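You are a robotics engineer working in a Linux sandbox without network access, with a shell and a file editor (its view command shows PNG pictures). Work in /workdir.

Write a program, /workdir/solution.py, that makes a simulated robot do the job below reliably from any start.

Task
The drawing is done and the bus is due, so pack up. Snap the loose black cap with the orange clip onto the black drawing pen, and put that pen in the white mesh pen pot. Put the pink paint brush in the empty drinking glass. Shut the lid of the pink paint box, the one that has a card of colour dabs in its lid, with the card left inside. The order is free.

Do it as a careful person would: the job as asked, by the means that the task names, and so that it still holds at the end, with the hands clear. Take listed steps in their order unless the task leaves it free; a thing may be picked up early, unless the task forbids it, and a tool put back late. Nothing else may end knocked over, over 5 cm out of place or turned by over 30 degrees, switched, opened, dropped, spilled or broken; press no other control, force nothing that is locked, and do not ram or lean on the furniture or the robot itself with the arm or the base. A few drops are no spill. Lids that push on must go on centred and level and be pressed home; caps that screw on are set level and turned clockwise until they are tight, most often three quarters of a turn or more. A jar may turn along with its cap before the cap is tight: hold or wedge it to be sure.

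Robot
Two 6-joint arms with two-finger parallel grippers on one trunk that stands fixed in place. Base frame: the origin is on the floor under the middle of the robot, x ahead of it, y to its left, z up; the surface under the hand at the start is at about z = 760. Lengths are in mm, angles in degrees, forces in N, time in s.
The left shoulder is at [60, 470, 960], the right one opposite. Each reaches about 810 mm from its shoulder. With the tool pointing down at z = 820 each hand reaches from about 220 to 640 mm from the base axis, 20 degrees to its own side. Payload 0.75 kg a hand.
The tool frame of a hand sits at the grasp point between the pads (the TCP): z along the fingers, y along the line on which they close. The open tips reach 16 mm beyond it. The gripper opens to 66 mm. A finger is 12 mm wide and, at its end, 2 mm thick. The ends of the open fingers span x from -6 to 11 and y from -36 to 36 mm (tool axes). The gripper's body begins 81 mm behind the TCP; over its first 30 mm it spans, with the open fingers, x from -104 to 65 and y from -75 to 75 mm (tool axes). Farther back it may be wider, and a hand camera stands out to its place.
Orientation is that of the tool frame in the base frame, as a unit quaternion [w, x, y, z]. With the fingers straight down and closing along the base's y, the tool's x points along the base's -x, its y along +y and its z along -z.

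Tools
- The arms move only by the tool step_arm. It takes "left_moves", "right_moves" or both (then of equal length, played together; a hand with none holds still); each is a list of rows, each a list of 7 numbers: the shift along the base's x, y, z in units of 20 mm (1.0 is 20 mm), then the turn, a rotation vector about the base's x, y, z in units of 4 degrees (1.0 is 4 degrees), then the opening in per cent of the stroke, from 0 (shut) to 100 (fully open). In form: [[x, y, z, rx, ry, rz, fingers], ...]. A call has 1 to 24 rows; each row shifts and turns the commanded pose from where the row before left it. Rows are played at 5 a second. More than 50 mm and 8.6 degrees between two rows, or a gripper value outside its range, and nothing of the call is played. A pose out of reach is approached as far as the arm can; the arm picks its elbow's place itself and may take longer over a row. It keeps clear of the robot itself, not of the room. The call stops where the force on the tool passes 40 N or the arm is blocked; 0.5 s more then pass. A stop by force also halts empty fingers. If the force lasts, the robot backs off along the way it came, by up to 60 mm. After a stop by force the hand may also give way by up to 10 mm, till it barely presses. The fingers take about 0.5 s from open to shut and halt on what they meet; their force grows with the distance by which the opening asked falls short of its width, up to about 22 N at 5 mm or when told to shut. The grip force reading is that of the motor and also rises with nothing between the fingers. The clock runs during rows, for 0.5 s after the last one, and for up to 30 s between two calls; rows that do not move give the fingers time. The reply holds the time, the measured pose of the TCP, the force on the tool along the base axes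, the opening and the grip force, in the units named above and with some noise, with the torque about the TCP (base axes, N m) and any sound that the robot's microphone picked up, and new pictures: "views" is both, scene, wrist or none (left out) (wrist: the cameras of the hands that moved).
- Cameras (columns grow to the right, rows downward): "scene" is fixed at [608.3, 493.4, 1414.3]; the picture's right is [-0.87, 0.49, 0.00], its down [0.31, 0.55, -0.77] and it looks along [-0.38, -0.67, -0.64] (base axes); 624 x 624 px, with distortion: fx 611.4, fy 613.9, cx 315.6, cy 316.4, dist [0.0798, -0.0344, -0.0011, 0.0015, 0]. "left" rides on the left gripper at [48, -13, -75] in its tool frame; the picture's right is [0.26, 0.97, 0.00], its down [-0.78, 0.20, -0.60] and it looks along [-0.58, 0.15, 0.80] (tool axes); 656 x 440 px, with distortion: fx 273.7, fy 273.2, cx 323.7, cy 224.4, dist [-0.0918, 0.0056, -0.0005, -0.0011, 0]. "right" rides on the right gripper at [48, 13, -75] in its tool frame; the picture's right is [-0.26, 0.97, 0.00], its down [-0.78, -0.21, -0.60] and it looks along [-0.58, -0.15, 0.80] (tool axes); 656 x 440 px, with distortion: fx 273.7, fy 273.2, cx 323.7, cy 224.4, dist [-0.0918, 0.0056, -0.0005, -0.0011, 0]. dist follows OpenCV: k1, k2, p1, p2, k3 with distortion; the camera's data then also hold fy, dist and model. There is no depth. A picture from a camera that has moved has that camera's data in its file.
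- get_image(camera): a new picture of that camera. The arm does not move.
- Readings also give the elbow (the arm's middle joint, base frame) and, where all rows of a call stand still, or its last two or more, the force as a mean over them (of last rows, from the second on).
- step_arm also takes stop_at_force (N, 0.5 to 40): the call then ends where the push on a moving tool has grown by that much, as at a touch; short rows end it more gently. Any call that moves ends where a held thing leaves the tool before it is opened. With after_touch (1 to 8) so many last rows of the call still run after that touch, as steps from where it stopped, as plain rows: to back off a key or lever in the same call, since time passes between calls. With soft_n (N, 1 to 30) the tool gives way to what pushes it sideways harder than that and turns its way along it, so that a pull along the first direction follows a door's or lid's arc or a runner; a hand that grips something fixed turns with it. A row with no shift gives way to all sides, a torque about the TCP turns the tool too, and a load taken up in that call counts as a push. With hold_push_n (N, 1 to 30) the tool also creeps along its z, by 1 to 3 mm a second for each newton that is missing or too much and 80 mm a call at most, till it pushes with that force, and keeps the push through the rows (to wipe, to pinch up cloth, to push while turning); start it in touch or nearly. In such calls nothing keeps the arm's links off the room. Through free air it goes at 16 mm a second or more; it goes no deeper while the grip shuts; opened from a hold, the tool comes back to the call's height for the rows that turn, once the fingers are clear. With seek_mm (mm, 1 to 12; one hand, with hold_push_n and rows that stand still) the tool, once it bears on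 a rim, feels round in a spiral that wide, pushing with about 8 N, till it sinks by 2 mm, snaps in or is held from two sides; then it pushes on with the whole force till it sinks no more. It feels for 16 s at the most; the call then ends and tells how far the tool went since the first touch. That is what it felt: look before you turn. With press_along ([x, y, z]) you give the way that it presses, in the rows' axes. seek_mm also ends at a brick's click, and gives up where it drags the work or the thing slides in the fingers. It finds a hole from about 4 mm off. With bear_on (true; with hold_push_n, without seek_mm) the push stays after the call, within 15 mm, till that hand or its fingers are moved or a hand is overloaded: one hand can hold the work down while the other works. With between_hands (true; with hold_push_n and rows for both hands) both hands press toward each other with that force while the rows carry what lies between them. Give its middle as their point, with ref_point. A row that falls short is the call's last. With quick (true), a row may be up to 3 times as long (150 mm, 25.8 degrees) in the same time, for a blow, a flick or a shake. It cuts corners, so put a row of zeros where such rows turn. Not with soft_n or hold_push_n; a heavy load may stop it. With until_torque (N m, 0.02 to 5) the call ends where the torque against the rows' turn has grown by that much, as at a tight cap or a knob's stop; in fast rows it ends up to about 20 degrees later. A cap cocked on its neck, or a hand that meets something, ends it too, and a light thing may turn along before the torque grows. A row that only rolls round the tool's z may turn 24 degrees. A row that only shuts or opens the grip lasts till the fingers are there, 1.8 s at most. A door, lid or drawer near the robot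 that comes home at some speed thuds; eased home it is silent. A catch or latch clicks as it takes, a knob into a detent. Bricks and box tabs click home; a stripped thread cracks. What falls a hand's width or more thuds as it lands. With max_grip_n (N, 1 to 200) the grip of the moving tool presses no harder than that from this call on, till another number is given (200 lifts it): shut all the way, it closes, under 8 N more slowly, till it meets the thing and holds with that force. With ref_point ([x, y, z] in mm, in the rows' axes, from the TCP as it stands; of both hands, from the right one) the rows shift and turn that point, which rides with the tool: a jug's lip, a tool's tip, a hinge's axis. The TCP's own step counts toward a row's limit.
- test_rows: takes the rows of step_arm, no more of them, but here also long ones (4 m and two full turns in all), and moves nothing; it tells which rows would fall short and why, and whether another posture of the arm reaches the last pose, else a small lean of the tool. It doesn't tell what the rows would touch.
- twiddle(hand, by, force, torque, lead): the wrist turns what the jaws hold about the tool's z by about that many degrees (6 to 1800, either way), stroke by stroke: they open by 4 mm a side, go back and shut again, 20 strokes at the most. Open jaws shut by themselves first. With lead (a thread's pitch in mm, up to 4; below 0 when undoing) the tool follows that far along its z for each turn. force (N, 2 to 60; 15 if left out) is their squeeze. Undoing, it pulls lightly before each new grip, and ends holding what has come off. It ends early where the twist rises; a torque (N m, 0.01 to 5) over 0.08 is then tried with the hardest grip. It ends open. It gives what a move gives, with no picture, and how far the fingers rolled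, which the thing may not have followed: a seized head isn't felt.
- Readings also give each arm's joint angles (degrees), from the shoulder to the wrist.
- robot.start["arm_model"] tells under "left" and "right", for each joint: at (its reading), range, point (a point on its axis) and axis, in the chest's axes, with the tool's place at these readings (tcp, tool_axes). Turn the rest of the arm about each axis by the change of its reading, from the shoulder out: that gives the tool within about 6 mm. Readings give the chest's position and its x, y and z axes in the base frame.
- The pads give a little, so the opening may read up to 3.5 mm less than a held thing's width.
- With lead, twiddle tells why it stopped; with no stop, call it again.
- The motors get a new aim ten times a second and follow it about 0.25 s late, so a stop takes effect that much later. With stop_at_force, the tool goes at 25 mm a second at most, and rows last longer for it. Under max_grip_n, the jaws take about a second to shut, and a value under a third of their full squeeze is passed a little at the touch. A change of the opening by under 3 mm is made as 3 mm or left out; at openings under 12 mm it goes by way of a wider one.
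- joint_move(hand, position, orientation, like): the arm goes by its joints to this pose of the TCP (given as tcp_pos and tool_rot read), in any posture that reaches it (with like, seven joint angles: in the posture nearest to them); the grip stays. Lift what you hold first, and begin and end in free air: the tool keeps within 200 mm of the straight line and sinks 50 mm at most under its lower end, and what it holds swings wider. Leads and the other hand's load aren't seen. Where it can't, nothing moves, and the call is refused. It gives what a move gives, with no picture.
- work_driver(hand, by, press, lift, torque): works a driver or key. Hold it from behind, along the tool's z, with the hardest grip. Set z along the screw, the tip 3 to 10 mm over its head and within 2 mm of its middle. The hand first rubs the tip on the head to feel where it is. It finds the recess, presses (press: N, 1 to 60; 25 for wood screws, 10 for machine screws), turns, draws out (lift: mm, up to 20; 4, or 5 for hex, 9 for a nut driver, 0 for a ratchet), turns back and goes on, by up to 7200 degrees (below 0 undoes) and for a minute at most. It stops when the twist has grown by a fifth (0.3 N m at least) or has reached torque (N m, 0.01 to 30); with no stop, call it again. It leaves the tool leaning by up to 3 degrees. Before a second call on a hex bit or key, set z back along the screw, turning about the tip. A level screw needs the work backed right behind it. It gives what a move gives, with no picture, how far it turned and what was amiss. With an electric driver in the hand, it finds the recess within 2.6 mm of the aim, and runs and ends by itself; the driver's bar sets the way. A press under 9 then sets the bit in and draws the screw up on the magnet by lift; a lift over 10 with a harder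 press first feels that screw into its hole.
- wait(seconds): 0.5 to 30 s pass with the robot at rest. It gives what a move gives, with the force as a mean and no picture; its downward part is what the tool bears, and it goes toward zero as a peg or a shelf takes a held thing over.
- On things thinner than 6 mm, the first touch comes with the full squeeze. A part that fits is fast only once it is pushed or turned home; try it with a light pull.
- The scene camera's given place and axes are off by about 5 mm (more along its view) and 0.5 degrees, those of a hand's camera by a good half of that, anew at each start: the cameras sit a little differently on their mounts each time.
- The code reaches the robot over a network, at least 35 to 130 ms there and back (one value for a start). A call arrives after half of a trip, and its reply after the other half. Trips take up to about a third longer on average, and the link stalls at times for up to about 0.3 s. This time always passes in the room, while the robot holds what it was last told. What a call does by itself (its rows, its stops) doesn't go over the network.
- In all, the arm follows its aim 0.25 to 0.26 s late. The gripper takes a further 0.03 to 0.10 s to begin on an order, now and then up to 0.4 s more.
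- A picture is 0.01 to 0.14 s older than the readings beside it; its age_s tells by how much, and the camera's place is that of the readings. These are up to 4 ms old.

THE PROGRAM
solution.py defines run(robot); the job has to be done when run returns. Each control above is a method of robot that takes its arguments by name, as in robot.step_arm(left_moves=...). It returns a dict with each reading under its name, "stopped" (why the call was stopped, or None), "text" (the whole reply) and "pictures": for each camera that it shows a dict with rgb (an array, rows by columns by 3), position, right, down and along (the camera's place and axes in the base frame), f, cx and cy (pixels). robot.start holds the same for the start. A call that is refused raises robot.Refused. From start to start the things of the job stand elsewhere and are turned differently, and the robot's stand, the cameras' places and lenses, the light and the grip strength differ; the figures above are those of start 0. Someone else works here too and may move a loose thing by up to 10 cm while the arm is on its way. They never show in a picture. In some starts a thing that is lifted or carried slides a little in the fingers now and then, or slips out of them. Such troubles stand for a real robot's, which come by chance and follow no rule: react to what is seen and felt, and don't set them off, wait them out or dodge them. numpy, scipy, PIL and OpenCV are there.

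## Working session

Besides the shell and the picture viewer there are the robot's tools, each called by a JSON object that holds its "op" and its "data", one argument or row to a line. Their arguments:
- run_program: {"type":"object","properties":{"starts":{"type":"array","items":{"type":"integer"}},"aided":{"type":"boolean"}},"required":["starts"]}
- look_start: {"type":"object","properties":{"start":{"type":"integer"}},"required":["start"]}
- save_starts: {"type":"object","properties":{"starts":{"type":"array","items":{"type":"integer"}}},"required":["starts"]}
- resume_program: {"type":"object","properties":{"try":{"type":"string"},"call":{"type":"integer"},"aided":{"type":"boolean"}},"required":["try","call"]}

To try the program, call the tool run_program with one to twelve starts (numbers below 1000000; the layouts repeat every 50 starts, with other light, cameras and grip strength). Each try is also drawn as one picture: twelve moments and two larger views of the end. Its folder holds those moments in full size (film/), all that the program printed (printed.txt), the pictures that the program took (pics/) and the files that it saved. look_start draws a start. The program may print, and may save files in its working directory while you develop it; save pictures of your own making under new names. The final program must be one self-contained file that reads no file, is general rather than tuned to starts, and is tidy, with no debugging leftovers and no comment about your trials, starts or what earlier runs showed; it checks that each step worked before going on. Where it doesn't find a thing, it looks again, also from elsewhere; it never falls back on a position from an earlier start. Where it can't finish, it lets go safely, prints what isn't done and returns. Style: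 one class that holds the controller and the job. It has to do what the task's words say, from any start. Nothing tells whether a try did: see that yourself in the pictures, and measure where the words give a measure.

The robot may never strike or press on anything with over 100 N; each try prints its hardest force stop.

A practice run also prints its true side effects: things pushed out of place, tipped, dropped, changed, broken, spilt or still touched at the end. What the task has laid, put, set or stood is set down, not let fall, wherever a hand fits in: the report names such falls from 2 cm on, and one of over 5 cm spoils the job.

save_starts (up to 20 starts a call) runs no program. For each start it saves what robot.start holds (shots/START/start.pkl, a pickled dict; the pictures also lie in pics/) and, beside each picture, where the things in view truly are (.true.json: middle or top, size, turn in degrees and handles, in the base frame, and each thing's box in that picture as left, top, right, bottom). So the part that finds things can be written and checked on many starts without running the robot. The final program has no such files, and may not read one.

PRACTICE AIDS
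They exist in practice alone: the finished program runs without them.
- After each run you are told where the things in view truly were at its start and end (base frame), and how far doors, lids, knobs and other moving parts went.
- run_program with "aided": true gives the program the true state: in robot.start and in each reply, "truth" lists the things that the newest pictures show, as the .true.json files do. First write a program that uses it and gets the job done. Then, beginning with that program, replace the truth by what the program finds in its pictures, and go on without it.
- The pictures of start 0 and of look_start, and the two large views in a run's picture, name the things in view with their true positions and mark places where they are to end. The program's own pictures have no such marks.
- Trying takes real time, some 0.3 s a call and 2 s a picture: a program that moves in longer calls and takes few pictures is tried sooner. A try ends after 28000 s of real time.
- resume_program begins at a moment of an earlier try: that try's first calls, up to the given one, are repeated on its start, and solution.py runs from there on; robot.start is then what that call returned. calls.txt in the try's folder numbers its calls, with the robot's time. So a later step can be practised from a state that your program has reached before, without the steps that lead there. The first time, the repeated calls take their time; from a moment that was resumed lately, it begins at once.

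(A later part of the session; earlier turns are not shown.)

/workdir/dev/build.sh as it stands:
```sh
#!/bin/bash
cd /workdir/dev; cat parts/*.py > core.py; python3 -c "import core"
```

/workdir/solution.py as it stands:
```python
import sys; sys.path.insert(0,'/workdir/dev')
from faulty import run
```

```bash
cd /workdir && dev/build.sh && cp solution.py dev/harness_faulty.py && cp dev/core.py solution.py && cut -c1-200 runs/039_start50/out.txt
```

```text
FAULTS [['cap', 1, 0.5, [2, 2, 10]], ['pen', 1, 0.5, [7, 2, -12]], ['brush', 1, 0.5, [15, 2, 20]], ['capped pen', 1, 0.5, [3, 1, 12]]]
67 t135 box [399.73  79.93 760.  ] -0.2 112.0
98 t180 stock pot 0.48 glass 0.35 brush 0.62 pen 0.31 cap 0.36
98 t180 DONE take_stock
state saved at call 98 t 180.5
102 t197   watcher [('right', 287, 46)]
102 t197     box seen [-0.4  0.4  0. ] -0.0 24 pans
106 t206     box seen [ 0.  -0.1  0. ] -0.0 20 pans
  [call 114 t 223.8 ] heard: click
116 t227 DONE shut_lid
state saved at call 116 t 227.4
128 t252     check pot False rrr here 0.36 seen 0.5 around 0.36 seen 0.5
128 t252 found cap 0.35 err [-0.1  1.6  0.5] tilt 0/0 3 views
138 t276     check pot False rrr here 0.38 seen 0.9 around 0.37 seen 0.9
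138 t276     check glass False rrr here 0.24 seen 1.0 around 0.28 seen 0.8
138 t276 found pen 0.34 err [0.5 0.9 0. ] tilt 90/90 3 views
138 t276   pick pen right [  0.1   1.    1.  -18.   -0.7] score 18 [ 45.  44.  80. -17.  43. -34.]
144 t290   hover moved False 0.31 [-0.6  0.6  0. ]
148 t295     grip right 8.4 tip z 1.8 drift [ 0.7  0.6 -0.1]
150 t298   picked along 59.6 off 5.6 slant 86.9 width 8.4
150 t298   pick cap left [ 0.2  0.8  0.9 -0.6 -0.4] score 18 [ 53.  49.  67.  13.  48. -41.]
150 t298 FAULT slide pen [7, 2, -12]
156 t311   hover moved False 0.17 [ 0.6 -2.1  0. ]
159 t316     grip left 10.8 tip z 15.2 drift [0.  0.1 0. ]
161 t318   picked along 23.7 off -0.6 slant 160.6 width 10.8
161 t318   meeting (84, array([ 406.,  -17.,  847., -103.,  171.,   43.,  -91.]))
161 t318 FAULT slide cap [2, 2, 10]
173 t362   inspect pen 17.6 3 | was along 52.6 off 7.6 slant 98.9 err [  0.1  -2.3 -10. ] tilt 10/10 | now along 60.2 off 9.6 slant 84.3 err [ 2.6  0.7 -0.3] tilt 10/10
187 t406     worked over True (4) 7 8 13 13 17 19 (25) [-1.6 -2.  25. ]
188 t408     press 3 [-1.7 -2.3 25.3] nib z 982 F [ 5. -9. 11.] [ -0.   2. -13.]
189 t409     press 6 [-2.  -2.1 25.2] nib z 981 F [-2.  6.  4.] [ -2.  -2. -15.]
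190 t410     press 9 [-2.  -2.1 25.2] nib z 979 F [  7. -10.  13.] [ -1.  -0. -16.]
191 t411     press 12 [-1.9 -2.1 25.4] nib z 979 F [ 4. -6. 13.] [ -4.  -4. -14.]
192 t412     press 15 [-1.8 -2.3 25.5] nib z 978 F [  8. -11.  16.] [ -2.  -0. -17.]
193 t412     press 18 [-2.3 -2.2 25.6] nib z 977 F [ 5. -5. 14.] [ -2.  -0. -19.]
194 t413     press 21 [-2.2 -2.5 25.7] nib z 976 F [ 4. -9. 18.] [ -1.   0. -20.]
195 t414     press 24 [-2.4 -2.5 25.7] nib z 975 F [ 1. -1. 15.] [ -2.  -4. -21.]
196 t415     press 27 [-2.5 -2.7 25.8] nib z 974 F [ 6. -8. 21.] [ -0.  -0. -23.]
197 t416     press 30 [-3.4 -3.  25.9] nib z 973 F [-0.  0. 18.] [ -1.  -3. -23.]
198 t417     press 33 [-4.2 -2.6 26. ] nib z 973 F [ 3. -5. 22.] [ -1.  -2. -26.]
199 t417     press 36 [-5.4 -2.5 26.7] nib z 971 F [-2.  5. 16.] [ -0.   1. -28.]
200 t420     press 0 [-5.9 -2.1 27. ] nib z 971 F [ 2. -4.  0.] [ 0.  3. -3.]
201 t424   set down left cap
205 t444   let go left cap [760.0, 799.0] err [ 1.2 -0.3  1.8] tilt 0/10
208 t448 TROUBLE cap_pen : Trouble('the cap did not snap on')
220 t471     check pot False lll here 0.24 seen 1.0 around 0.28 seen 0.8
220 t471     check glass False lll here 0.24 seen 1.0 around 0.28 seen 0.8
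227 t491     ~ SLID pen right [-4.  -0.3 -1.8] down is [0.1 0.5 0.9]
242 t509     ~ SLID pen right [0.7 0.9 4.4] down is [-0.  -0.4  0.9]
249 t521     ~ SLID pen right [-1.3 -0.9 -3.4] down is [ 0.1 -0.3  1. ]
254 t538     ~ SLID pen right [0.6 1.4 3.2] down is [ 0.1 -0.3  0.9]
264 t555     check pot False lll here 0.24 seen 1.0 around 0.28 seen 0.8
264 t555     check glass False lll here 0.24 seen 1.0 around 0.28 seen 0.8
298 t629 found cap 0.25 err [ 81.1 243.6  -1.3] tilt 90/90 24 views
298 t629 TROUBLE cap_pen : Trouble('no hand reaches the cap')
364 t778 found cap 0.24 err [ 80.9 229.1  -1.3] tilt 90/90 18 views
364 t778 TROUBLE cap_pen : Trouble('no hand reaches the cap')
386 t831 found cap 0.26 err [ 80.9 265.3  -1.3] tilt 90/90 6 views
386 t831 TROUBLE cap_pen : Trouble('no hand reaches the cap')
397 t858 found cap 0.30 err [ 80.7 240.8  -1.3] tilt 90/90 3 views
397 t858 TROUBLE cap_pen : Trouble('no hand reaches the cap')
510 t1102 TROUBLE cap_pen : Trouble('the cap was not found')
542 t1166     ~ SLID pen right [ 0.4 -1.5  3.2] down is [-0.4 -0.1  0.9]
564 t1212 found cap 0.26 err [ 80.3 242.4  -1.3] tilt 90/90 15 views
564 t1212 TROUBLE cap_pen : Trouble('no hand reaches the cap')
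583 t1258     ~ SLID pen right [-1.3  0.2 -3.3] down is [ 0.  -0.4  0.9]
584 t1263     ~ SLID pen right [2.4 1.  3.9] down is [0.1 0.5 0.9]
612 t1321     ~ SLID pen right [-2.7 -2.4  0.4] down is [-0.3  0.9  0.3]
631 t1356     ~ SLID pen right [ 3.8 -1.4 -0. ] down is [0.1 0.5 0.8]
634 t1361     ~ SLID pen right [-4.9  4.3 -0.3] down is [ 0.4 -0.6  0.7]
637 t1367     ~ SLID pen right [ 4.1 -3.4  3.4] down is [0.1 0.4 0.9]
645 t1376     ~ SLID pen right [2.4 1.9 2. ] down is [0.1 0.5 0.9]
699 t1484 TROUBLE cap_pen : Trouble('the cap was not found')
699 t1484 FAILED cap_pen
state saved at call 699 t 1483.7
699 t1484   set down right pen
701 t1502     ~ SLID pen right [-3.   1.  -1.8] down is [0.1 0.  1. ]
704 t1506     ~ SLID pen right [-3.1 -0.4 -6.8] down is [0.1 0.1 1. ]
704 t1506   let go right pen [759.0, 781.0] err [-1.  -6.3 -1.3] tilt 89/85
707 t1511 DONE empty_hands
state saved at call 707 t 1511.0
717 t1529 found glass 0.33 [ 3.2 -0.2] 3 views
727 t1552     check pot False rrr here 0.23 seen 0.4 around 0.23 seen 0.4
727 t1552 found brush 0.65 err [ 0.6 -0.7  0.8] tilt 0/1 3 views
727 t1552   pick brush right [0.8 0.  0.  7.3 0.4] score 12 [ 34.  25. 116. -13.  34. -66.]
733 t1564   hover moved False 0.42 [ 0.3 -0.4  0. ]
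737 t1570     ~ MOVED brush [4. 2. 0.] to [394.0, -246.0, 763.0] 1
737 t1570     grip right 0.0 tip z 4.7 drift [ 0.6 -1.6 -1.1]
738 t1571     ~ MOVED brush [-4. -1.  0.] to [390.0, -247.0, 763.0] 60
739 t1572 TROUBLE stow brush glass : Trouble('the right hand missed the brush')
750 t1594 found glass 0.41 [ 0.2 -0.2] 3 views
762 t1626     check glass False rrr here 0.38 seen 1.8 around 0.39 seen 1.8
762 t1626 found brush 0.61 err [ 1.5 -0.9  0.8] tilt 0/60 3 views
762 t1626   pick brush right [0.8 0.  0.  7.9 0.1] score 10 [ 34.  25. 116. -12.  33. -71.]
767 t1638   hover moved False 0.43 [-1.6  2.9  0. ]
771 t1643     ~ MOVED brush [3. 1. 1.] to [393.0, -246.0, 764.0] 55
771 t1643     grip right 5.9 tip z -0.1 drift [ 0.9  0.  -0.3]
773 t1646   picked along 118.6 off 4.7 slant -85.1 width 5.6
773 t1646   plan_stow right (42, array([103.,  17., 180.]))
773 t1646 FAULT slide brush [15, 2, 20]
777 t1658   watcher [('left', 272, 28)]
779 t1668     ~ SLID brush right [ 2.7 -3.4  1.5] down is [-1.   0.   0.2]
783 t1671     check glass False lr here 0.30 seen 1.0 around 0.30 seen 1.0
783 t1671   inspect brush 1.9 2 | was along 103.6 off 2.7 slant -105.1 err [ 1.7  4.4 14.3] tilt 87/76 | now along 104.3 off 2.7 slant -104.3 err [ 1.7  4.3 13.5] tilt 88/76
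783 t1671   plan_stow right (39, array([ 97.,  15., 180.]))
786 t1680     ~ SLID brush right [  9.2   0.8 -18.4] down is [-0.9  0.   0.5]
791 t1683     check glass False lr here 0.35 seen 0.5 around 0.34 seen 0.5
791 t1683   let go right brush [860.0, 880.0] err [-1.4 18.5 -5.8] tilt 75/30
798 t1690   stands in True 0.34
798 t1690 DONE stow brush glass
state saved at call 798 t 1690.5
```

{"op": "run_program", "data": {
  "starts": [100]
}}

```text
start 100: the program ran to its end; ended at 737 s after 333 calls; force stops 0; side effects: none; picture: runs/040_start100/film.png
truly, at the start (base frame, mm): black drawing pen middle [480.0, -103.0, 765.0], turned 0.0 degrees; pen pot middle [560.0, -130.0, 809.0], turned -90.0 degrees; round paint brush middle [390.0, -248.0, 763.0], turned -69.0 degrees; drinking glass middle [484.0, -276.0, 813.0], turned 173.0 degrees; new paint box lid middle [489.0, 80.0, 836.0], turned to 112.7 degrees (shut 0.0, open 185.0); new sepia paint pan middle [375.0, 55.0, 775.0], turned -90.0 degrees; new olive paint pan middle [375.0, 74.0, 775.0], turned -90.0 degrees; new slate paint pan middle [375.0, 37.0, 775.0], turned -90.0 degrees; new umber paint pan middle [375.0, 92.0, 775.0], turned -90.0 degrees; colour swatch card middle [487.0, 80.0, 834.0], turned -90.0 degrees; new black paint pan middle [375.0, 18.0, 775.0], turned -90.0 degrees; new sap green paint pan middle [375.0, 111.0, 775.0], turned -90.0 degrees; new mint green paint pan middle [396.0, 55.0, 775.0], turned -90.0 degrees; new turquoise paint pan middle [396.0, 74.0, 775.0], turned -90.0 degrees; new sienna paint pan middle [375.0, 130.0, 775.0], turned -90.0 degrees; new cobalt paint pan middle [396.0, 37.0, 775.0], turned -90.0 degrees
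truly, at the end (base frame, mm): black drawing pen middle [559.0, -112.0, 832.0], turned -87.0 degrees; pen pot middle [560.0, -130.0, 809.0], turned -90.0 degrees; round paint brush middle [464.0, -270.0, 852.0], turned 155.0 degrees; drinking glass middle [484.0, -276.0, 813.0], turned 174.0 degrees; new paint box lid middle [397.0, 82.0, 788.0], turned to -0.0 degrees (shut 0.0, open 185.0); rosemary sprig middle [438.0, 444.0, 884.0], turned -91.0 degrees; rosemary sprig middle [441.0, 415.0, 879.0], turned -85.0 degrees; glass water jug middle [459.0, 447.0, 873.0], turned -90.0 degrees; desk lamp plug middle [390.0, -410.0, 772.0], turned -90.0 degrees; desk lamp cord middle [340.0, -531.0, 767.0]; new paint box middle [398.0, 82.0, 771.0], turned -90.0 degrees
truly, parts that move: new paint box lid turns from 0 (shut) to 185 (open) degrees: 112.7 at the start, 0 to 112.7 on the way, -0 at the end; pocket journal cover turns from 0 (shut) to 180 (open) degrees: 180 at the start, 180 to 180 on the way, 180 at the end; top sketchbook page turns from 0 (shut) to 178 (open) degrees: -0 at the start, -0 to -0 on the way, -0 at the end; used paint box lid turns from 0 (shut) to 185 (open) degrees: 183.2 at the start, 183.2 to 183.2 on the way, 183.2 at the end
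```

```bash
cd /workdir && cmp solution.py dev/core.py && echo "solution == core" && cat runs/040_start100/printed.txt | head; cut -c1-200 runs/039_start51/out.txt | head -120
```

```text
solution == core
FAULTS [['pen', 1, 0.4, None], ['capped pen', 1, 0.6, None]]
69 t136 box [449.25  87.05 760.  ] 0.9 115.0
100 t183 stock pot 0.40 glass 0.42 brush 0.59 pen 0.32 cap 0.34
100 t183 DONE take_stock
state saved at call 100 t 182.7
104 t200   watcher [('right', 346, 48)]
104 t200     box seen [ 0.  -0.1  0. ] -0.0 23 pans
108 t209     box seen [-0.1  0.2  0. ] 0.1 25 pans
  [call 116 t 226.2 ] heard: click
118 t230 DONE shut_lid
state saved at call 118 t 229.7
128 t246 found cap 0.37 err [-1.2  1.5  0.5] tilt 0/0 3 views
138 t269     check pot False rrr here 0.42 seen 1.2 around 0.42 seen 1.2
138 t269 found pen 0.30 err [0.2 1.1 0. ] tilt 90/90 3 views
138 t269   pick pen right [  0.9   1.    0.5 -18.   -0.4] score 14 [ 39.  48.  72.  -1.  38. -54.]
145 t283   hover moved False 0.33 [-0.5  0.1  0. ]
149 t288     grip right 8.6 tip z 3.2 drift [-0.5  0.4  0.1]
151 t291   picked along 58.4 off 6.7 slant 76.7 width 8.5
151 t291   pick cap left [ 0.2  1.   1.  -0.2 -0.8] score 10 [ 50.  56.  51.   8.  59. -31.]
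152 t295 FAULT drop pen right [ 512. -152.  860.] in make_way
153 t298 TROUBLE cap_pen : Slip('the pen slipped out of the right hand')
166 t330 found cap 0.35 err [0.1 1.4 0.5] tilt 0/0 3 views
177 t354     check pot False rrr here 0.00 seen 0.6 around 0.16 seen 0.4
177 t354 found pen 0.33 err [0.3 0.3 0. ] tilt 90/90 3 views
177 t354   pick pen right [ 0.3  0.   0.2 -2.2 -0.6] score 33 [ 29.  44.  80.  20.  45. -68.]
185 t370   hover moved False 0.42 [-0.7  0.1  0. ]
189 t375     grip right 8.6 tip z 1.2 drift [ 0.2  0.8 -0. ]
191 t378   picked along 53.3 off 4.7 slant 70.8 width 8.6
191 t378   pick cap left [ 0.1  0.4  0.8 -0.3 -0.5] score 12 [ 48.  55.  55.  15.  55. -48.]
198 t391   hover moved False 0.15 [-0.   0.3  0. ]
201 t396     grip left 11.0 tip z 13.8 drift [-0.7 -0.9 -0. ]
203 t398   picked along 22.2 off -2.9 slant 159.6 width 11.0
203 t398   meeting (91, array([454., -38., 794., -61., 171.,  82., -93.]))
215 t444   inspect pen 5.7 3 | was along 53.3 off 4.7 slant 70.8 err [-1.3 -0.9 -1.2] tilt 9/9 | now along 61.4 off 9.3 slant 70.6 err [1.7 2.9 6.7] tilt 9/9
224 t480     worked over True (5) 7 10 15 13 18 (27) [ 0.3 -1.6 27.1]
225 t482     press 3 [-0.6 -1.3 33.5] nib z 929 F [-4.  6.  6.] [ 2.  2. -9.]
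226 t483     press 6 [-0.5 -0.8 33.4] nib z 929 F [ 5. -5. 11.] [ 2. -2. -8.]
227 t484     press 9 [-0.3 -0.6 33.5] nib z 929 F [ 3. -3. 12.] [  3.   1. -14.]
  [call 228 t 484.6 ] heard: snap
228 t485     press 12 [-0.7 -0.7 34.5] nib z 929 F [-1.  3. 10.] [  7.   7. -14.]
229 t487     press 0 [-0.7 -0.8 34.7] nib z 929 F [  6. -10.   2.] [ 5.  5. -2.]
234 t500 DONE cap_pen
state saved at call 234 t 500.0
245 t518 found pot 0.42 [-0.2  0.6] 3 views
245 t518   plan_stow left None
245 t518   meeting (93, array([ 438.,  -54.,  810.,  -83.,  112.,  144., -136.]))
247 t557     ~ SLID pen left [-0.2  4.2  1.2] down is [-0.5  0.3  0.8]
247 t557 FAULT drop capped pen left [381. -61. 858.] in hand_over
  [call 248 t 559.6 ] heard: thud
248 t560 TROUBLE stow capped pen pot : Slip('the capped pen slipped out of the left hand')
260 t586 found pot 0.47 [-0.2  0.6] 3 views
  [call 315 t 699.9 ] right hand out of reach, approached as far as the arm can: row 20 (row 20: the arm would meet the robot's body; short by 4.0 mm and 2.0 degrees)
401 t866 TROUBLE stow capped pen pot : Trouble('the capped pen was not found')
411 t888 found pot 0.42 [-1.7 -0.9] 3 views
545 t1166     check pot False rrr here 0.47 seen 1.2 around 0.46 seen 1.2
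545 t1166     check glass False rrr here 0.47 seen 1.2 around 0.46 seen 1.2
545 t1166 TROUBLE stow capped pen pot : Trouble('the capped pen was not found')
555 t1186 found pot 0.45 [-0.2 -0.9] 3 views
592 t1253     check pot False lll here 0.46 seen 1.2 around 0.45 seen 2.7
592 t1253     check glass False lll here 0.46 seen 1.2 around 0.45 seen 2.7
604 t1287     check pot False rrr here 0.46 seen 1.2 around 0.45 seen 2.7
604 t1287     check glass False rrr here 0.46 seen 1.2 around 0.45 seen 2.7
615 t1312     check pot False lll here 0.46 seen 1.2 around 0.45 seen 2.7
615 t1312     check glass False lll here 0.46 seen 1.2 around 0.45 seen 2.7
656 t1386     check pot False lll here 0.46 seen 1.2 around 0.45 seen 2.7
656 t1386     check glass False lll here 0.46 seen 1.2 around 0.45 seen 2.7
665 t1402     check pot False lll here 0.46 seen 1.2 around 0.45 seen 2.7
665 t1402     check glass False lll here 0.46 seen 1.2 around 0.45 seen 2.7
675 t1418     check pot False lll here 0.46 seen 1.2 around 0.45 seen 2.7
675 t1418     check glass False lll here 0.46 seen 1.2 around 0.45 seen 2.7
675 t1418 TROUBLE stow capped pen pot : Trouble('the capped pen was not found')
686 t1444 found pot 0.36 [-0.2  0.6] 3 views
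727 t1529     check pot False rrr here 0.39 seen 2.1 around 0.40 seen 2.1
739 t1562     check pot False rrr here 0.41 seen 1.4 around 0.41 seen 1.4
752 t1598     check pot False rrr here 0.51 seen 2.0 around 0.51 seen 2.0
793 t1675     check pot False lll here 0.36 seen 0.7 around 0.36 seen 0.7
793 t1675     check glass False lll here 0.36 seen 0.7 around 0.36 seen 0.7
806 t1707     check pot False rrr here 0.36 seen 0.7 around 0.36 seen 0.7
806 t1707     check glass False rrr here 0.34 seen 0.6 around 0.34 seen 0.6
817 t1731     check pot False rrr here 0.34 seen 0.6 around 0.34 seen 0.6
817 t1731 TROUBLE stow capped pen pot : Trouble('the capped pen was not found')
828 t1758 found pot 0.52 [-0.2  0.6] 3 views
868 t1838     check pot False rrr here 0.51 seen 2.7 around 0.51 seen 2.7
878 t1860     check pot False rrr here 0.00 seen 0.5 around 0.13 seen 0.6
878 t1860     check glass False rrr here 0.28 seen 0.6 around 0.28 seen 0.6
946 t1982 TROUBLE stow capped pen pot : Trouble('the capped pen was not found')
959 t2018 found pot 0.47 [-0.2  0.6] 3 views
999 t2103     check pot False rrr here 0.49 seen 2.4 around 0.49 seen 2.4
1009 t2124     check glass False rrr here 0.25 seen 0.5 around 0.25 seen 0.5
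1081 t2257 TROUBLE stow capped pen pot : Trouble('the capped pen was not found')
1092 t2279 found pot 0.44 [-0.2  0.6] 3 views
1134 t2372     check pot False rrr here 0.48 seen 1.0 around 0.48 seen 1.0
1134 t2372     check glass False rrr here 0.48 seen 1.0 around 0.48 seen 1.0
1143 t2392     check pot False rrr here 0.48 seen 1.0 around 0.48 seen 1.0
1143 t2392     check glass False rrr here 0.48 seen 1.0 around 0.48 seen 1.0
1233 t2564 TROUBLE stow capped pen pot : Trouble('the capped pen was not found')
1233 t2564 FAILED stow capped pen pot
state saved at call 1233 t 2564.2
1233 t2564 DONE empty_hands
state saved at call 1233 t 2564.2
1244 t2592 found glass 0.37 [ 1.5 -0.1] 3 views
1255 t2620     check pot False rrr here 0.27 seen 0.5 around 0.28 seen 0.5
1255 t2620 found brush 0.64 err [-0.9  1.4  0.8] tilt 0/1 3 views
1255 t2620   pick brush right [ 0.9  0.9  0.5 -0.   0.5] score 40 [ 48.  42.  84. -21.  59. 111.]
1265 t2639   hover moved False 0.50 [ 0.5 -1.   0. ]
1269 t2644     grip right 5.6 tip z 1.5 drift [-1.6 -0.2  0.2]
1271 t2646   picked along 132.7 off 6.2 slant -108.1 width 5.6
1271 t2646   plan_stow right (45, array([ 21.,  17., 105.]))
1276 t2664   watcher [('left', 439, 24)]
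1282 t2675     check glass False lr here 0.19 seen 1.0 around 0.24 seen 1.0
1282 t2675   inspect brush 1.9 2 | was along 132.7 off 6.2 slant -108.1 err [-0.3  2.8  1.5] tilt 73/80 | now along 133.1 off 6.3 slant -109.1 err [0.  2.3 1.1] tilt 74/80
1282 t2675   plan_stow right (45, array([ 24.,  17., 112.]))
1294 t2689   let go right brush [769.0, 954.0] err [-0.2  1.8  0.4] tilt 72/77
1301 t2696   stands in True 0.64
1301 t2696 DONE stow brush glass
state saved at call 1301 t 2695.6
```

View /workdir/runs/040_start100/film.png

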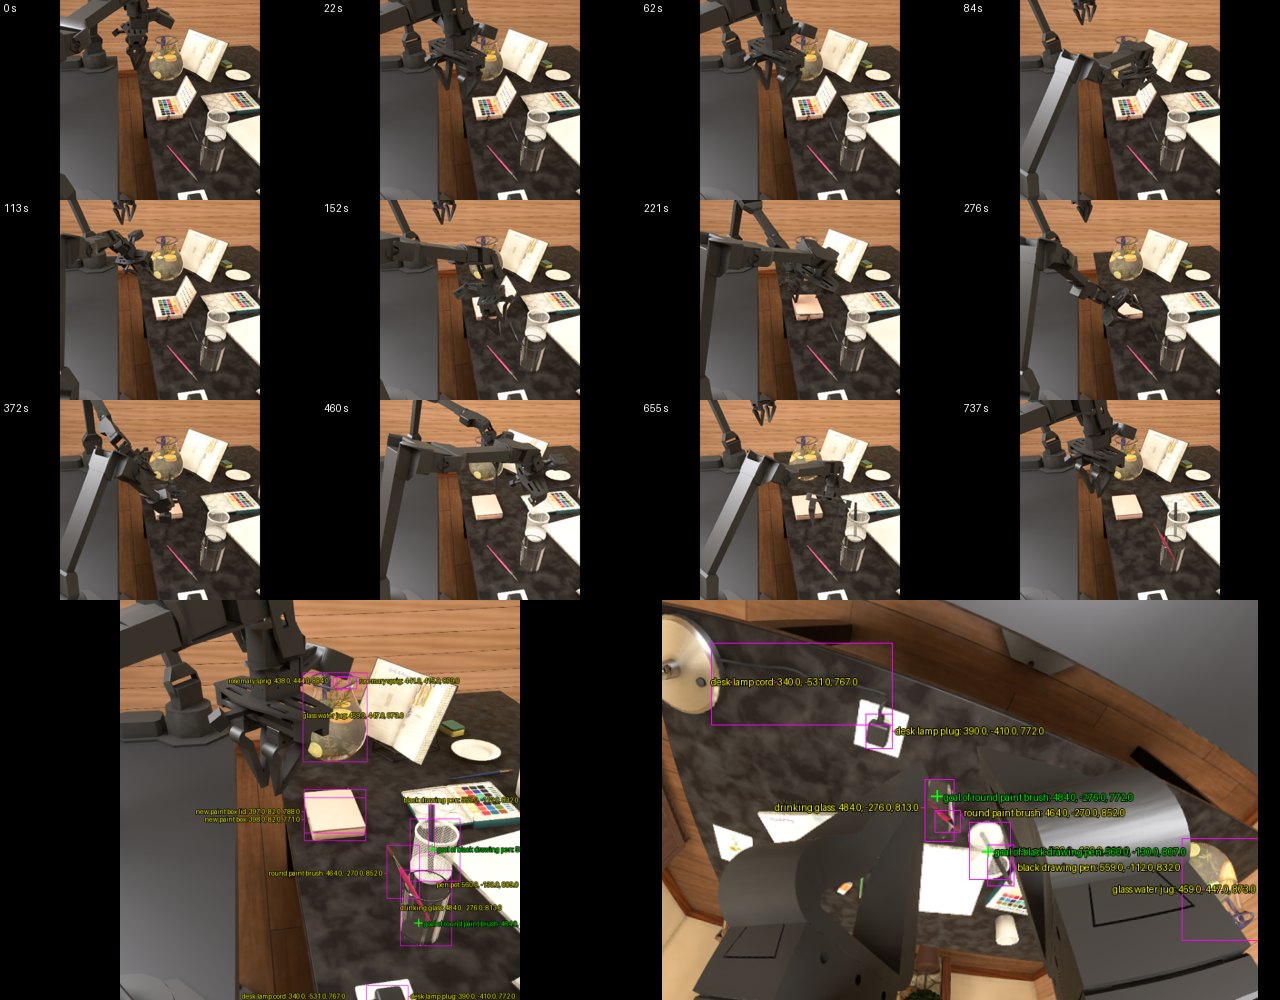

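```bash
cd /workdir && grep -h "inspect" runs/03[2389]_*/out.txt | sed 's/^[0-9]* t[0-9]* *//' | grep -v TROUBLE | sort -k2,2 -k3,3n | awk '{print}' | cut -c1-175 | sed 's/along //g; s/slant //g; s/inspect //' | head -150
```

```text
brush 1.9 2 | was 103.6 off 2.7 -105.1 err [ 1.7  4.4 14.3] tilt 87/76 | now 104.3 off 2.7 -104.3 err [ 1.7  4.3 13.5] tilt 88/76
brush 1.9 2 | was 132.7 off 6.2 -108.1 err [-0.3  2.8  1.5] tilt 73/80 | now 133.1 off 6.3 -109.1 err [0.  2.3 1.1] tilt 74/80
brush 3.5 2 | was 126.7 off 4.9 -89.5 err [ 0.6 -0.3 -3.4] tilt 73/79 | now 126.3 off 4.9 -90.3 err [ 1.1 -0.5 -3. ] tilt 74/79
brush 3.5 2 | was 134.2 off 5.0 90.7 err [ 1.  -1.4  0.1] tilt 73/76 | now 139.7 off 5.2 98.8 err [ 4.9 -4.7 -5.6] tilt 79/76
brush 3.9 2 | was 117.0 off 5.2 -96.0 err [ 0.9 -1.4  3.3] tilt 73/74 | now 117.4 off 5.3 -94.7 err [ 0.4 -1.1  2.9] tilt 72/74
brush 4.0 2 | was 119.6 off 6.9 -84.4 err [ 3.2 -1.5 -0. ] tilt 73/74 | now 120.0 off 6.9 -84.5 err [ 3.2 -1.4 -0.3] tilt 73/74
brush 4.8 2 | was 119.7 off 6.1 -107.3 err [ 0.7  0.5 -1.1] tilt 73/75 | now 121.6 off 8.2 -111.3 err [ 3.  -2.1 -3.5] tilt 77/75
brush 5.3 2 | was 120.3 off 5.1 -94.9 err [-3.6 -0.5  0.1] tilt 73/79 | now 122.4 off 9.8 -100.6 err [ 3.  -1.8 -3.1] tilt 79/79
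brush 5.3 2 | was 135.0 off 6.9 -107.3 err [ 0.5 -1.2  2.5] tilt 73/78 | now 140.8 off 14.0 -110.2 err [ 6.4 -6.7 -4.6] tilt 76/78
brush 5.5 2 | was 136.8 off 6.8 -108.0 err [1.3 0.7 1.2] tilt 73/90 | now 137.6 off 9.8 -107.2 err [ 3.4 -0.2 -0.1] tilt 72/90
brush 5.8 2 | was 133.0 off 5.1 96.5 err [-2.8 -0.9  0.4] tilt 73/80 | now 132.0 off 12.6 99.7 err [ 6.8 -1.9 -0.1] tilt 75/80
brush 6.3 2 | was 135.4 off 7.5 -108.0 err [ 3.  -1.2  0.8] tilt 73/75 | now 135.6 off 8.5 -106.8 err [ 3.1 -1.2  0.4] tilt 72/75
brush 6.6 2 | was 135.9 off 6.7 108.1 err [-5.6 -1.   2.1] tilt 73/84 | now 138.5 off 9.0 118.8 err [ 4.1 -3.1 -0.4] tilt 80/84
brush 6.8 2 | was 119.5 off 5.4 -102.6 err [-2.7 -1.8  0. ] tilt 73/74 | now 119.0 off 16.7 -103.7 err [ 7.2 -7.7 -2.5] tilt 74/74
brush 7.5 2 | was 131.2 off 6.0 107.4 err [-0.  -0.   0.3] tilt 73/75 | now 131.3 off 7.2 111.0 err [ 3.2 -1.2 -0.2] tilt 76/75
brush 7.7 2 | was 134.3 off 6.1 108.2 err [0.6 0.1 1.4] tilt 73/75 | now 129.3 off 6.5 108.8 err [0.4 2.3 6.1] tilt 74/75
brush 7.8 2 | was 119.7 off 6.2 107.3 err [ 0.3 -0.3 -0.3] tilt 73/78 | now 121.6 off 6.8 114.9 err [ 3.4 -2.4 -2.2] tilt 80/78
brush 8.4 2 | was 121.5 off 6.5 -107.0 err [ 0.3 -0.3 -0.1] tilt 73/74 | now 121.7 off 8.3 -107.1 err [ 1.8 -1.  -0.9] tilt 73/74
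brush 9.4 2 | was 127.8 off 9.3 -107.9 err [ 4.7  1.  -0. ] tilt 73/77 | now 129.4 off 6.6 -108.1 err [ 2.6 -0.9 -1. ] tilt 73/77
brush 9.5 2 | was 117.2 off 7.3 -108.0 err [ 0.6 -1.4  0.4] tilt 73/76 | now 115.4 off 7.3 -112.1 err [-0.1  0.6  2.3] tilt 77/76
brush 10.0 2 | was 136.2 off 7.6 -126.9 err [ 3.6 -1.6  2.6] tilt 73/81 | now 132.1 off 11.1 -130.1 err [-1.6  2.3  6. ] tilt 75/81
brush 10.1 2 | was 116.9 off 4.9 -85.1 err [-0.1 -3.4  1. ] tilt 73/75 | now 117.1 off 10.9 -83.9 err [ 2.3  1.2 -1. ] tilt 71/75
brush 10.2 2 | was 120.6 off 6.3 96.6 err [ 1.5 -1.9 -0.3] tilt 73/75 | now 120.2 off 7.5 96.2 err [ 1.9 -0.9 -0.3] tilt 72/75
brush 10.3 2 | was 119.1 off 7.3 -107.8 err [ 1.2 -1.4  2.6] tilt 73/84 | now 121.7 off 9.7 -108.7 err [ 1.5  0.7 -0.4] tilt 73/84
brush 11.0 2 | was 118.9 off 5.5 84.6 err [ 0.4 -1.3 -3.2] tilt 73/75 | now 116.5 off 6.8 87.2 err [ 2.4  0.9 -1.2] tilt 75/75
brush 11.8 2 | was 133.6 off 4.6 101.3 err [-1.4 -1.  -0.1] tilt 73/90 | now 134.7 off 5.3 103.4 err [ 0.7 -0.7 -0.9] tilt 73/90
brush 11.8 2 | was 137.5 off 6.0 120.5 err [ 2.5 -0.3  0.3] tilt 73/78 | now 139.3 off 5.9 120.9 err [ 2.3 -0.6 -1.4] tilt 73/78
brush 12.1 2 | was 137.5 off 7.0 -127.8 err [-0.6 -1.8 -0.8] tilt 73/104 | now 137.4 off 9.1 -128.0 err [ 1.5 -1.5 -0.2] tilt 73/104
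brush 13.5 2 | was 130.2 off 6.5 84.3 err [ 2.2 -1.8  0.8] tilt 73/75 | now 130.7 off 8.6 85.5 err [ 3.2  0.7 -0.3] tilt 74/75
brush 13.8 2 | was 137.6 off 6.1 108.6 err [ 1.1 -0.6  0.5] tilt 73/89 | now 130.9 off 6.9 107.5 err [0.5 1.2 6.8] tilt 73/89
capped pen -1.8 5 | was 12.5 off -0.8 -15.6 err [ 2.6  0.2 -0.2] tilt 75/75 | now 12.5 off -0.8 -15.6 err [ 2.6  0.2 -0.2] tilt 75/75
capped pen -2.0 3 | was 12.5 off -0.8 -15.6 err [ 2.3  0.4 -0.3] tilt 75/75 | now 12.5 off -0.8 -15.6 err [ 2.3  0.4 -0.3] tilt 75/75
capped pen 11.0 3 | was 13.1 off -0.6 -15.2 err [ 0.6 -0.9 -2. ] tilt 75/77 | now 13.0 off -1.6 -18.4 err [ 0.6 -2.   2.3] tilt 78/77
capped pen 11.3 2 | was 116.1 off -1.4 112.1 err [-0.6 -0.4 -2.9] tilt 13/166 | now 113.8 off 0.4 110.9 err [ 0.8 -0.6 -0.8] tilt 14/166
capped pen 11.5 2 | was 11.9 off 6.3 -72.3 err [ 1.5  0.3 -0.2] tilt 17/17 | now 10.2 off 7.1 -72.9 err [ 1.7  0.8 -1.9] tilt 17/17
capped pen 11.6 2 | was 110.8 off 0.4 112.7 err [-2.9 -0.2  0.9] tilt 15/165 | now 110.8 off 3.6 112.9 err [0.3 0.  0.1] tilt 15/165
capped pen 12.4 2 | was 114.5 off -1.3 115.1 err [ 2.3  0.2 -0.6] tilt 16/165 | now 113.5 off -1.8 114.7 err [1.9 0.2 0.7] tilt 16/165
capped pen 12.7 3 | was 12.7 off 1.5 -19.9 err [1.6 0.5 0.6] tilt 66/66 | now 14.2 off 3.0 -18.4 err [-1.1 -0.4  2.6] tilt 67/66
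capped pen 13.2 3 | was 13.2 off -1.3 -15.0 err [ 0.7  0.6 -0.3] tilt 54/54 | now 13.8 off -1.1 -15.9 err [0.4 1.5 0.1] tilt 54/54
capped pen 13.8 2 | was 13.6 off -1.6 -29.8 err [ 2.6  1.1 -1.8] tilt 17/17 | now 14.8 off -2.8 -29.3 err [ 2.2  2.1 -0.8] tilt 18/17
capped pen 14.0 3 | was 13.2 off 0.2 -15.1 err [ 0.6 -0.2 -0.3] tilt 72/71 | now 12.0 off 1.9 -15.3 err [ 1.8 -1.6 -0.8] tilt 72/71
capped pen 14.5 3 | was 13.0 off -0.7 -14.8 err [0.9 0.4 0.4] tilt 57/56 | now 15.0 off -0.9 -15.2 err [1.2 2.4 1. ] tilt 57/56
capped pen 14.7 3 | was 13.0 off -0.1 -16.9 err [ 2.3 -0.1  0.6] tilt 66/65 | now 14.5 off -0.6 -17.5 err [1.3 1.4 1.3] tilt 66/65
capped pen 15.2 3 | was 13.9 off 0.4 -21.2 err [ 2.9 -0.4  0.3] tilt 72/72 | now 15.9 off -0.1 -21.8 err [2.1 1.7 1. ] tilt 72/72
capped pen 15.7 2 | was 15.8 off -0.6 -14.5 err [2.1 0.8 0.2] tilt 20/20 | now 14.7 off -5.8 -13.0 err [-0.   2.8 -2.1] tilt 21/20
capped pen 16.2 2 | was 14.4 off -0.3 -20.5 err [ 4.6  1.4 -1. ] tilt 17/17 | now 13.7 off -5.0 -20.1 err [ 0.4  1.3 -2.4] tilt 17/17
capped pen 16.5 3 | was 14.1 off -0.5 -26.5 err [ 0.6 -0.7  0.1] tilt 72/71 | now 13.2 off 0.3 -26.9 err [ 0.6 -1.5 -0.4] tilt 72/71
capped pen 17.0 3 | was 11.9 off -0.9 -16.8 err [ 0.5  0.5 -0.2] tilt 63/63 | now 12.0 off -1.0 -16.1 err [ 1.   0.4 -0.3] tilt 63/63
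capped pen 17.2 3 | was 14.1 off -0.3 -29.9 err [-0.1  0.5  0.1] tilt 61/62 | now 16.2 off -0.0 -30.5 err [0.6 2.1 1.3] tilt 62/62
capped pen 17.7 2 | was 14.0 off -1.4 -16.0 err [ 1.3  0.5 -0.6] tilt 19/19 | now 13.2 off -1.5 -15.1 err [ 2.1 -0.3 -1.2] tilt 20/19
capped pen 17.8 3 | was 11.7 off -2.5 -15.5 err [ 2.  -0.4  0.8] tilt 70/70 | now 13.3 off -3.6 -15.7 err [1.7 0.9 2.4] tilt 70/70
capped pen 17.9 2 | was 13.6 off 2.3 -21.1 err [ 0.6  1.  -1.1] tilt 17/17 | now 15.0 off 2.6 -20.9 err [0.5 1.  0.4] tilt 17/17
capped pen 18.0 2 | was 15.0 off -1.3 -15.3 err [ 1.4  0.2 -0.4] tilt 18/17 | now 12.0 off -0.7 -14.2 err [ 3.1 -1.6 -2.7] tilt 19/17
capped pen 18.5 2 | was 14.2 off -1.4 -23.9 err [ 3.4  4.  -1.9] tilt 22/22 | now 15.4 off -2.0 -24.4 err [ 2.4  5.1 -1.2] tilt 21/22
capped pen 18.6 3 | was 13.7 off -1.9 -15.8 err [0.5 0.6 0.1] tilt 81/81 | now 13.6 off -0.4 -16.9 err [0.9 0.5 0.2] tilt 81/81
capped pen 18.9 3 | was 13.3 off -0.4 -19.1 err [ 0.9 -1.6  1.8] tilt 68/69 | now 15.7 off 1.4 -19.6 err [1.9 0.9 1.5] tilt 69/69
capped pen 19.3 2 | was 14.6 off -1.1 -16.4 err [ 3.   2.2 -0.2] tilt 17/17 | now 14.1 off -0.8 -15.6 err [ 3.9  1.4 -0.3] tilt 18/17
capped pen 20.9 3 | was 12.9 off 0.2 -17.3 err [ 2.7 -1.3 -0.9] tilt 65/66 | now 18.4 off -2.5 -18.0 err [1.7 3.7 3.1] tilt 66/66
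capped pen 3.7 2 | was 115.8 off -0.4 -147.1 err [ 3.6 -1.1 -3.6] tilt 17/166 | now 110.9 off 2.0 -142.3 err [ 1.4 -1.   0.9] tilt 12/166
capped pen 3.9 2 | was 118.7 off -1.0 -140.0 err [ 1.3 -1.4 -0.4] tilt 17/163 | now 122.0 off 1.2 -140.7 err [ 4.8 -1.1 -2.8] tilt 17/163
capped pen 4.0 2 | was 119.8 off 0.3 -122.5 err [ 0.7 -1.7 -3.4] tilt 15/165 | now 121.6 off 3.0 -123.0 err [ 4.1 -1.7 -4.4] tilt 16/165
capped pen 4.1 2 | was 116.5 off -0.1 -118.1 err [-4.6  0.2 -5.8] tilt 17/167 | now 114.6 off 1.1 -123.6 err [ 1.  -0.  -5.2] tilt 12/167
capped pen 4.6 2 | was 113.8 off -0.2 -119.5 err [-5.5  0.3 -1.5] tilt 16/169 | now 113.1 off 0.4 -126.9 err [ 0.3 -0.7 -2. ] tilt 9/169
capped pen 5.3 2 | was 118.6 off -0.9 -126.7 err [-0.5 -0.4 -3.4] tilt 16/163 | now 119.7 off 0.8 -128.0 err [ 2.4 -0.3 -3.6] tilt 18/163
capped pen 6.1 2 | was 114.2 off -1.1 -121.0 err [ 1.9 -2.2 -3.2] tilt 16/164 | now 113.9 off -2.2 -122.7 err [ 1.9 -1.9 -3. ] tilt 14/164
capped pen 6.3 2 | was 113.3 off 0.6 -133.9 err [0.3 0.8 0.8] tilt 16/165 | now 113.2 off 0.8 -134.0 err [0.6 0.8 0.8] tilt 15/165
capped pen 6.8 2 | was 113.1 off -1.1 -111.9 err [ 0.5 -1.7 -5.7] tilt 15/164 | now 112.8 off -1.2 -112.2 err [ 0.6 -1.7 -5.4] tilt 15/164
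capped pen 7.4 2 | was 13.1 off -0.1 -14.4 err [ 0.6  1.6 -1.4] tilt 22/23 | now 12.7 off 1.1 -14.9 err [ 1.1  1.1 -1.6] tilt 22/23
capped pen 7.4 2 | was 13.7 off 0.2 -24.4 err [ 1.1  0.2 -0.1] tilt 22/21 | now 13.6 off -0.5 -23.5 err [ 1.3  0.  -0.1] tilt 22/21
capped pen 7.6 2 | was 117.0 off -1.1 111.6 err [-1.5  0.4 -3.7] tilt 17/168 | now 118.4 off -1.0 115.7 err [ 1.3 -0.5 -6.1] tilt 13/168
capped pen 8.4 2 | was 13.4 off -0.6 -15.1 err [ 2.7  3.1 -0.6] tilt 19/20 | now 13.5 off -1.9 -14.0 err [ 2.6  3.2 -0.7] tilt 20/20
capped pen 8.6 2 | was 118.6 off 0.9 127.5 err [-0.7 -1.4 -4. ] tilt 17/163 | now 115.9 off 3.9 127.6 err [ 1.6 -1.4 -0.5] tilt 17/163
capped pen 8.8 3 | was 13.1 off -0.6 -32.8 err [ 2.1 -0.4  0.2] tilt 82/98 | now 12.1 off -0.5 -32.0 err [ 3.2 -1.  -0.5] tilt 83/98
capped pen 8.9 2 | was 119.0 off 0.7 -112.9 err [-2.  -2.  -1.4] tilt 17/165 | now 118.7 off 7.6 -114.6 err [ 6.1 -2.  -3.1] tilt 15/165
capped pen 9.0 2 | was 111.2 off 0.3 -112.0 err [-0.9 -0.7 -4.6] tilt 16/165 | now 111.2 off 1.0 -111.0 err [-0.9 -0.7 -4.6] tilt 17/165
pen 2.7 3 | was 54.8 off -0.9 75.2 err [ 0.1 -0.2  5.9] tilt 0/1 | now 46.9 off -0.1 76.9 err [ 0.3 -0.  -1.9] tilt 2/1
pen 4.2 3 | was 51.7 off 14.2 69.6 err [5.1 2.6 5.1] tilt 0/1 | now 50.7 off 13.3 70.0 err [4.3 2.1 4.1] tilt 0/1
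pen 4.5 3 | was 57.6 off 9.8 81.6 err [-1.3 -1.6  2.3] tilt 0/9 | now 56.9 off 9.6 77.7 err [-1.1 -1.5  2.2] tilt 4/9
pen 4.6 3 | was 55.8 off 0.6 77.6 err [ 2.5  1.5 -2.1] tilt 0/1 | now 55.4 off -0.5 76.9 err [ 1.7  0.8 -2.5] tilt 1/1
pen 5.0 3 | was 53.4 off 9.7 65.8 err [ 0.5 -0.7 -0.4] tilt 0/1 | now 53.5 off 11.6 67.6 err [ 1.9  0.  -0.7] tilt 2/1
pen 5.5 3 | was 58.5 off 6.7 88.3 err [ 1.  -0.7  0.5] tilt 8/8 | now 59.3 off 6.2 89.0 err [ 0.7 -1.2  1.3] tilt 8/8
pen 5.6 3 | was 56.9 off 9.6 77.7 err [-0.8 -1.5  2.9] tilt 0/5 | now 52.8 off 10.2 74.0 err [ 0.3 -0.8 -0.5] tilt 4/5
pen 5.7 3 | was 53.3 off 4.7 70.8 err [-1.3 -0.9 -1.2] tilt 9/9 | now 61.4 off 9.3 70.6 err [1.7 2.9 6.7] tilt 9/9
pen 5.9 3 | was 59.5 off 6.3 83.1 err [-1.4 -1.8  1.9] tilt 5/5 | now 57.6 off 9.8 81.6 err [1.5 0.3 0.2] tilt 5/5
pen 6.0 5 | was 46.9 off -0.1 76.9 err [-0.3  0.1 -1.2] tilt 2/1 | now 48.1 off 0.1 76.2 err [ 0.1  0.4 -0.1] tilt 1/1
pen 6.3 3 | was 56.9 off 7.7 88.4 err [ 0.3 -0.8  1.3] tilt 10/9 | now 56.3 off 8.8 85.8 err [0.8 0.4 1. ] tilt 8/9
pen 6.6 3 | was 53.1 off 4.5 76.7 err [-0.1 -1.6 -0.3] tilt 9/9 | now 53.8 off 5.8 77.2 err [ 0.3 -0.5  0.2] tilt 9/9
pen 6.6 3 | was 53.2 off 5.5 69.0 err [-1.  -2.  -0.2] tilt 1/1 | now 57.5 off 8.9 69.2 err [1.5 0.3 4. ] tilt 1/1
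pen 6.8 3 | was 52.5 off 7.3 75.1 err [ 0.7 -0.9  0.3] tilt 6/7 | now 53.6 off 8.1 77.3 err [ 0.8 -0.4  1. ] tilt 8/7
pen 6.8 3 | was 53.4 off 12.2 73.9 err [2.2 1.1 2.5] tilt 0/3 | now 51.7 off 14.2 69.6 err [4.5 2.7 1.9] tilt 4/3
pen 6.8 3 | was 57.1 off 7.8 75.9 err [ 0.  -1.   1.3] tilt 0/1 | now 58.7 off 10.1 77.3 err [0.6 1.1 2.7] tilt 1/1
pen 7.0 3 | was 54.6 off 8.4 65.8 err [-0.4 -1.1 -1.1] tilt 1/0 | now 57.1 off 12.9 65.9 err [3.5 1.1 1.4] tilt 0/0
pen 7.1 3 | was 53.5 off 7.6 65.7 err [-0.  -2.4 -0.2] tilt 3/2 | now 53.6 off 11.2 65.1 err [0.4 1.3 0. ] tilt 3/2
pen 7.3 3 | was 53.9 off 7.4 76.2 err [-2.3 -2.   2.3] tilt 2/3 | now 51.5 off 9.8 74.9 err [-0.2 -0.4  0. ] tilt 1/3
pen 7.4 3 | was 52.6 off 7.0 76.4 err [-0.3 -4.7  1.8] tilt 1/6 | now 49.8 off 11.2 70.3 err [1.6 0.5 0.3] tilt 6/6
pen 7.5 3 | was 57.5 off 8.9 69.2 err [ 0.  -2.6  3.4] tilt 1/16 | now 52.6 off 10.0 53.8 err [1.4 0.9 1.6] tilt 15/16
pen 7.6 3 | was 55.4 off -1.1 67.0 err [-0.6  0.9  1.9] tilt 0/2 | now 53.7 off 0.1 65.5 err [0.9 0.4 0.2] tilt 2/2
pen 7.7 3 | was 53.5 off 11.6 67.6 err [ 1.5 -0.8 -0.2] tilt 0/1 | now 54.0 off 12.1 68.2 err [ 1.9 -0.6  0.2] tilt 1/1
pen 7.7 3 | was 53.7 off 7.0 76.9 err [-1.  -0.6  1.1] tilt 4/5 | now 53.1 off 7.9 78.7 err [-0.5 -0.3  0.2] tilt 6/5
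pen 8.1 3 | was 52.3 off 7.6 76.7 err [-0.5 -1.   1.3] tilt 11/11 | now 52.9 off 10.8 76.7 err [0.9 2.  1.4] tilt 11/11
pen 8.2 3 | was 54.4 off 8.7 65.3 err [ 0.4 -1.7 -0. ] tilt 0/0 | now 53.9 off 10.5 66.7 err [ 1.8 -1.  -0.8] tilt 1/0
pen 8.4 3 | was 53.7 off 7.7 65.8 err [-4.3 -0.1 -1.1] tilt 0/1 | now 58.8 off 12.2 66.2 err [-0.3  1.9  3.8] tilt 0/1
pen 8.5 3 | was 54.2 off 7.2 76.7 err [-0.3 -2.4  1.4] tilt 6/5 | now 55.6 off 11.7 74.5 err [1.4 2.3 2.7] tilt 4/5
pen 8.6 3 | was 53.3 off 7.0 75.5 err [-0.2 -0.9  1.3] tilt 1/1 | now 54.2 off 10.1 75.8 err [2.2 0.9 2.2] tilt 1/1
pen 8.8 3 | was 106.6 off 5.7 -116.0 err [1.7 0.6 0.7] tilt 82/82 | now 105.6 off 5.4 -117.7 err [ 1.5  1.6 -0.3] tilt 84/82
pen 8.9 3 | was 60.4 off 8.8 72.9 err [ 1.1 -1.4  0.3] tilt 1/1 | now 57.8 off 9.6 73.5 err [ 1.7 -0.9 -2.4] tilt 1/1
pen 9.1 3 | was 55.8 off 10.8 80.9 err [-3.1 -2.4  0.9] tilt 0/22 | now 48.4 off 12.3 57.6 err [ 2.6  0.6 -0.4] tilt 23/22
pen 9.1 3 | was 58.2 off -0.2 69.1 err [ 0.8  0.6 -4. ] tilt 0/1 | now 62.4 off 0.6 70.9 err [1.4 1.1 0.2] tilt 2/1
pen 9.2 3 | was 52.5 off 7.1 75.3 err [-1.3 -1.5  1.8] tilt 4/4 | now 53.4 off 12.2 73.9 err [2.8 1.9 2.7] tilt 3/4
pen 9.9 3 | was 102.1 off 6.2 -95.2 err [0.8 5.4 3.4] tilt 42/49 | now 106.8 off 7.7 -101.8 err [ 0.8 -1.8  1.7] tilt 48/49
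pen 10.0 3 | was 58.9 off 6.0 87.1 err [-0.9 -2.4  1.6] tilt 9/9 | now 57.9 off 10.2 84.5 err [2.8 0.  0.9] tilt 9/9
pen 10.2 3 | was 57.7 off 5.6 87.8 err [-0.5 -1.  -0.3] tilt 8/8 | now 58.5 off 6.7 88.3 err [ 0.4 -0.3  0.4] tilt 8/8
pen 10.4 3 | was 53.7 off 8.9 75.8 err [0.4 0.4 0.4] tilt 3/4 | now 54.6 off 8.0 77.1 err [-0.5 -0.1  1.1] tilt 4/4
pen 10.5 3 | was 57.1 off 8.2 87.1 err [-0.3 -0.8  0.5] tilt 0/7 | now 55.8 off 10.8 80.9 err [2.6 1.  0.5] tilt 6/7
pen 10.6 3 | was 53.4 off 7.4 76.4 err [-0.5 -1.1 -0.3] tilt 8/9 | now 52.4 off 8.3 76.2 err [ 0.3 -0.8 -1.4] tilt 8/9
pen 11.0 3 | was 56.1 off -0.2 84.4 err [ 0.9 -1.3 -1.4] tilt 0/1 | now 56.7 off 1.8 87.2 err [ 2.2 -0.2 -0.9] tilt 3/1
pen 11.5 3 | was 53.8 off 7.6 76.8 err [-0.1 -1.1 -0.4] tilt 11/12 | now 55.4 off 9.1 76.7 err [0.5 0.6 0.9] tilt 11/12
pen 11.5 3 | was 57.9 off 5.3 88.1 err [-1.7 -0.7  1.5] tilt 0/2 | now 57.1 off 8.2 87.1 err [0.7 1.1 0.8] tilt 1/2
pen 14.9 3 | was 107.2 off 6.4 115.2 err [1.8 3.1 1.5] tilt 40/140 | now 107.7 off 4.4 119.5 err [2.1 1.9 1.5] tilt 40/140
pen 15.5 3 | was 99.7 off 5.2 79.6 err [ 0.5 -1.3  0.4] tilt 55/55 | now 100.3 off 6.2 80.1 err [ 0.4 -0.1 -0.4] tilt 56/55
pen 17.6 3 | was 52.6 off 7.6 98.9 err [  0.1  -2.3 -10. ] tilt 10/10 | now 60.2 off 9.6 84.3 err [ 2.6  0.7 -0.3] tilt 10/10
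pen 19.1 3 | was 107.4 off 4.3 116.4 err [ 0.5 -1.8  0.5] tilt 81/81 | now 105.0 off 6.1 116.0 err [-0.4  0.2 -1.3] tilt 80/81
```

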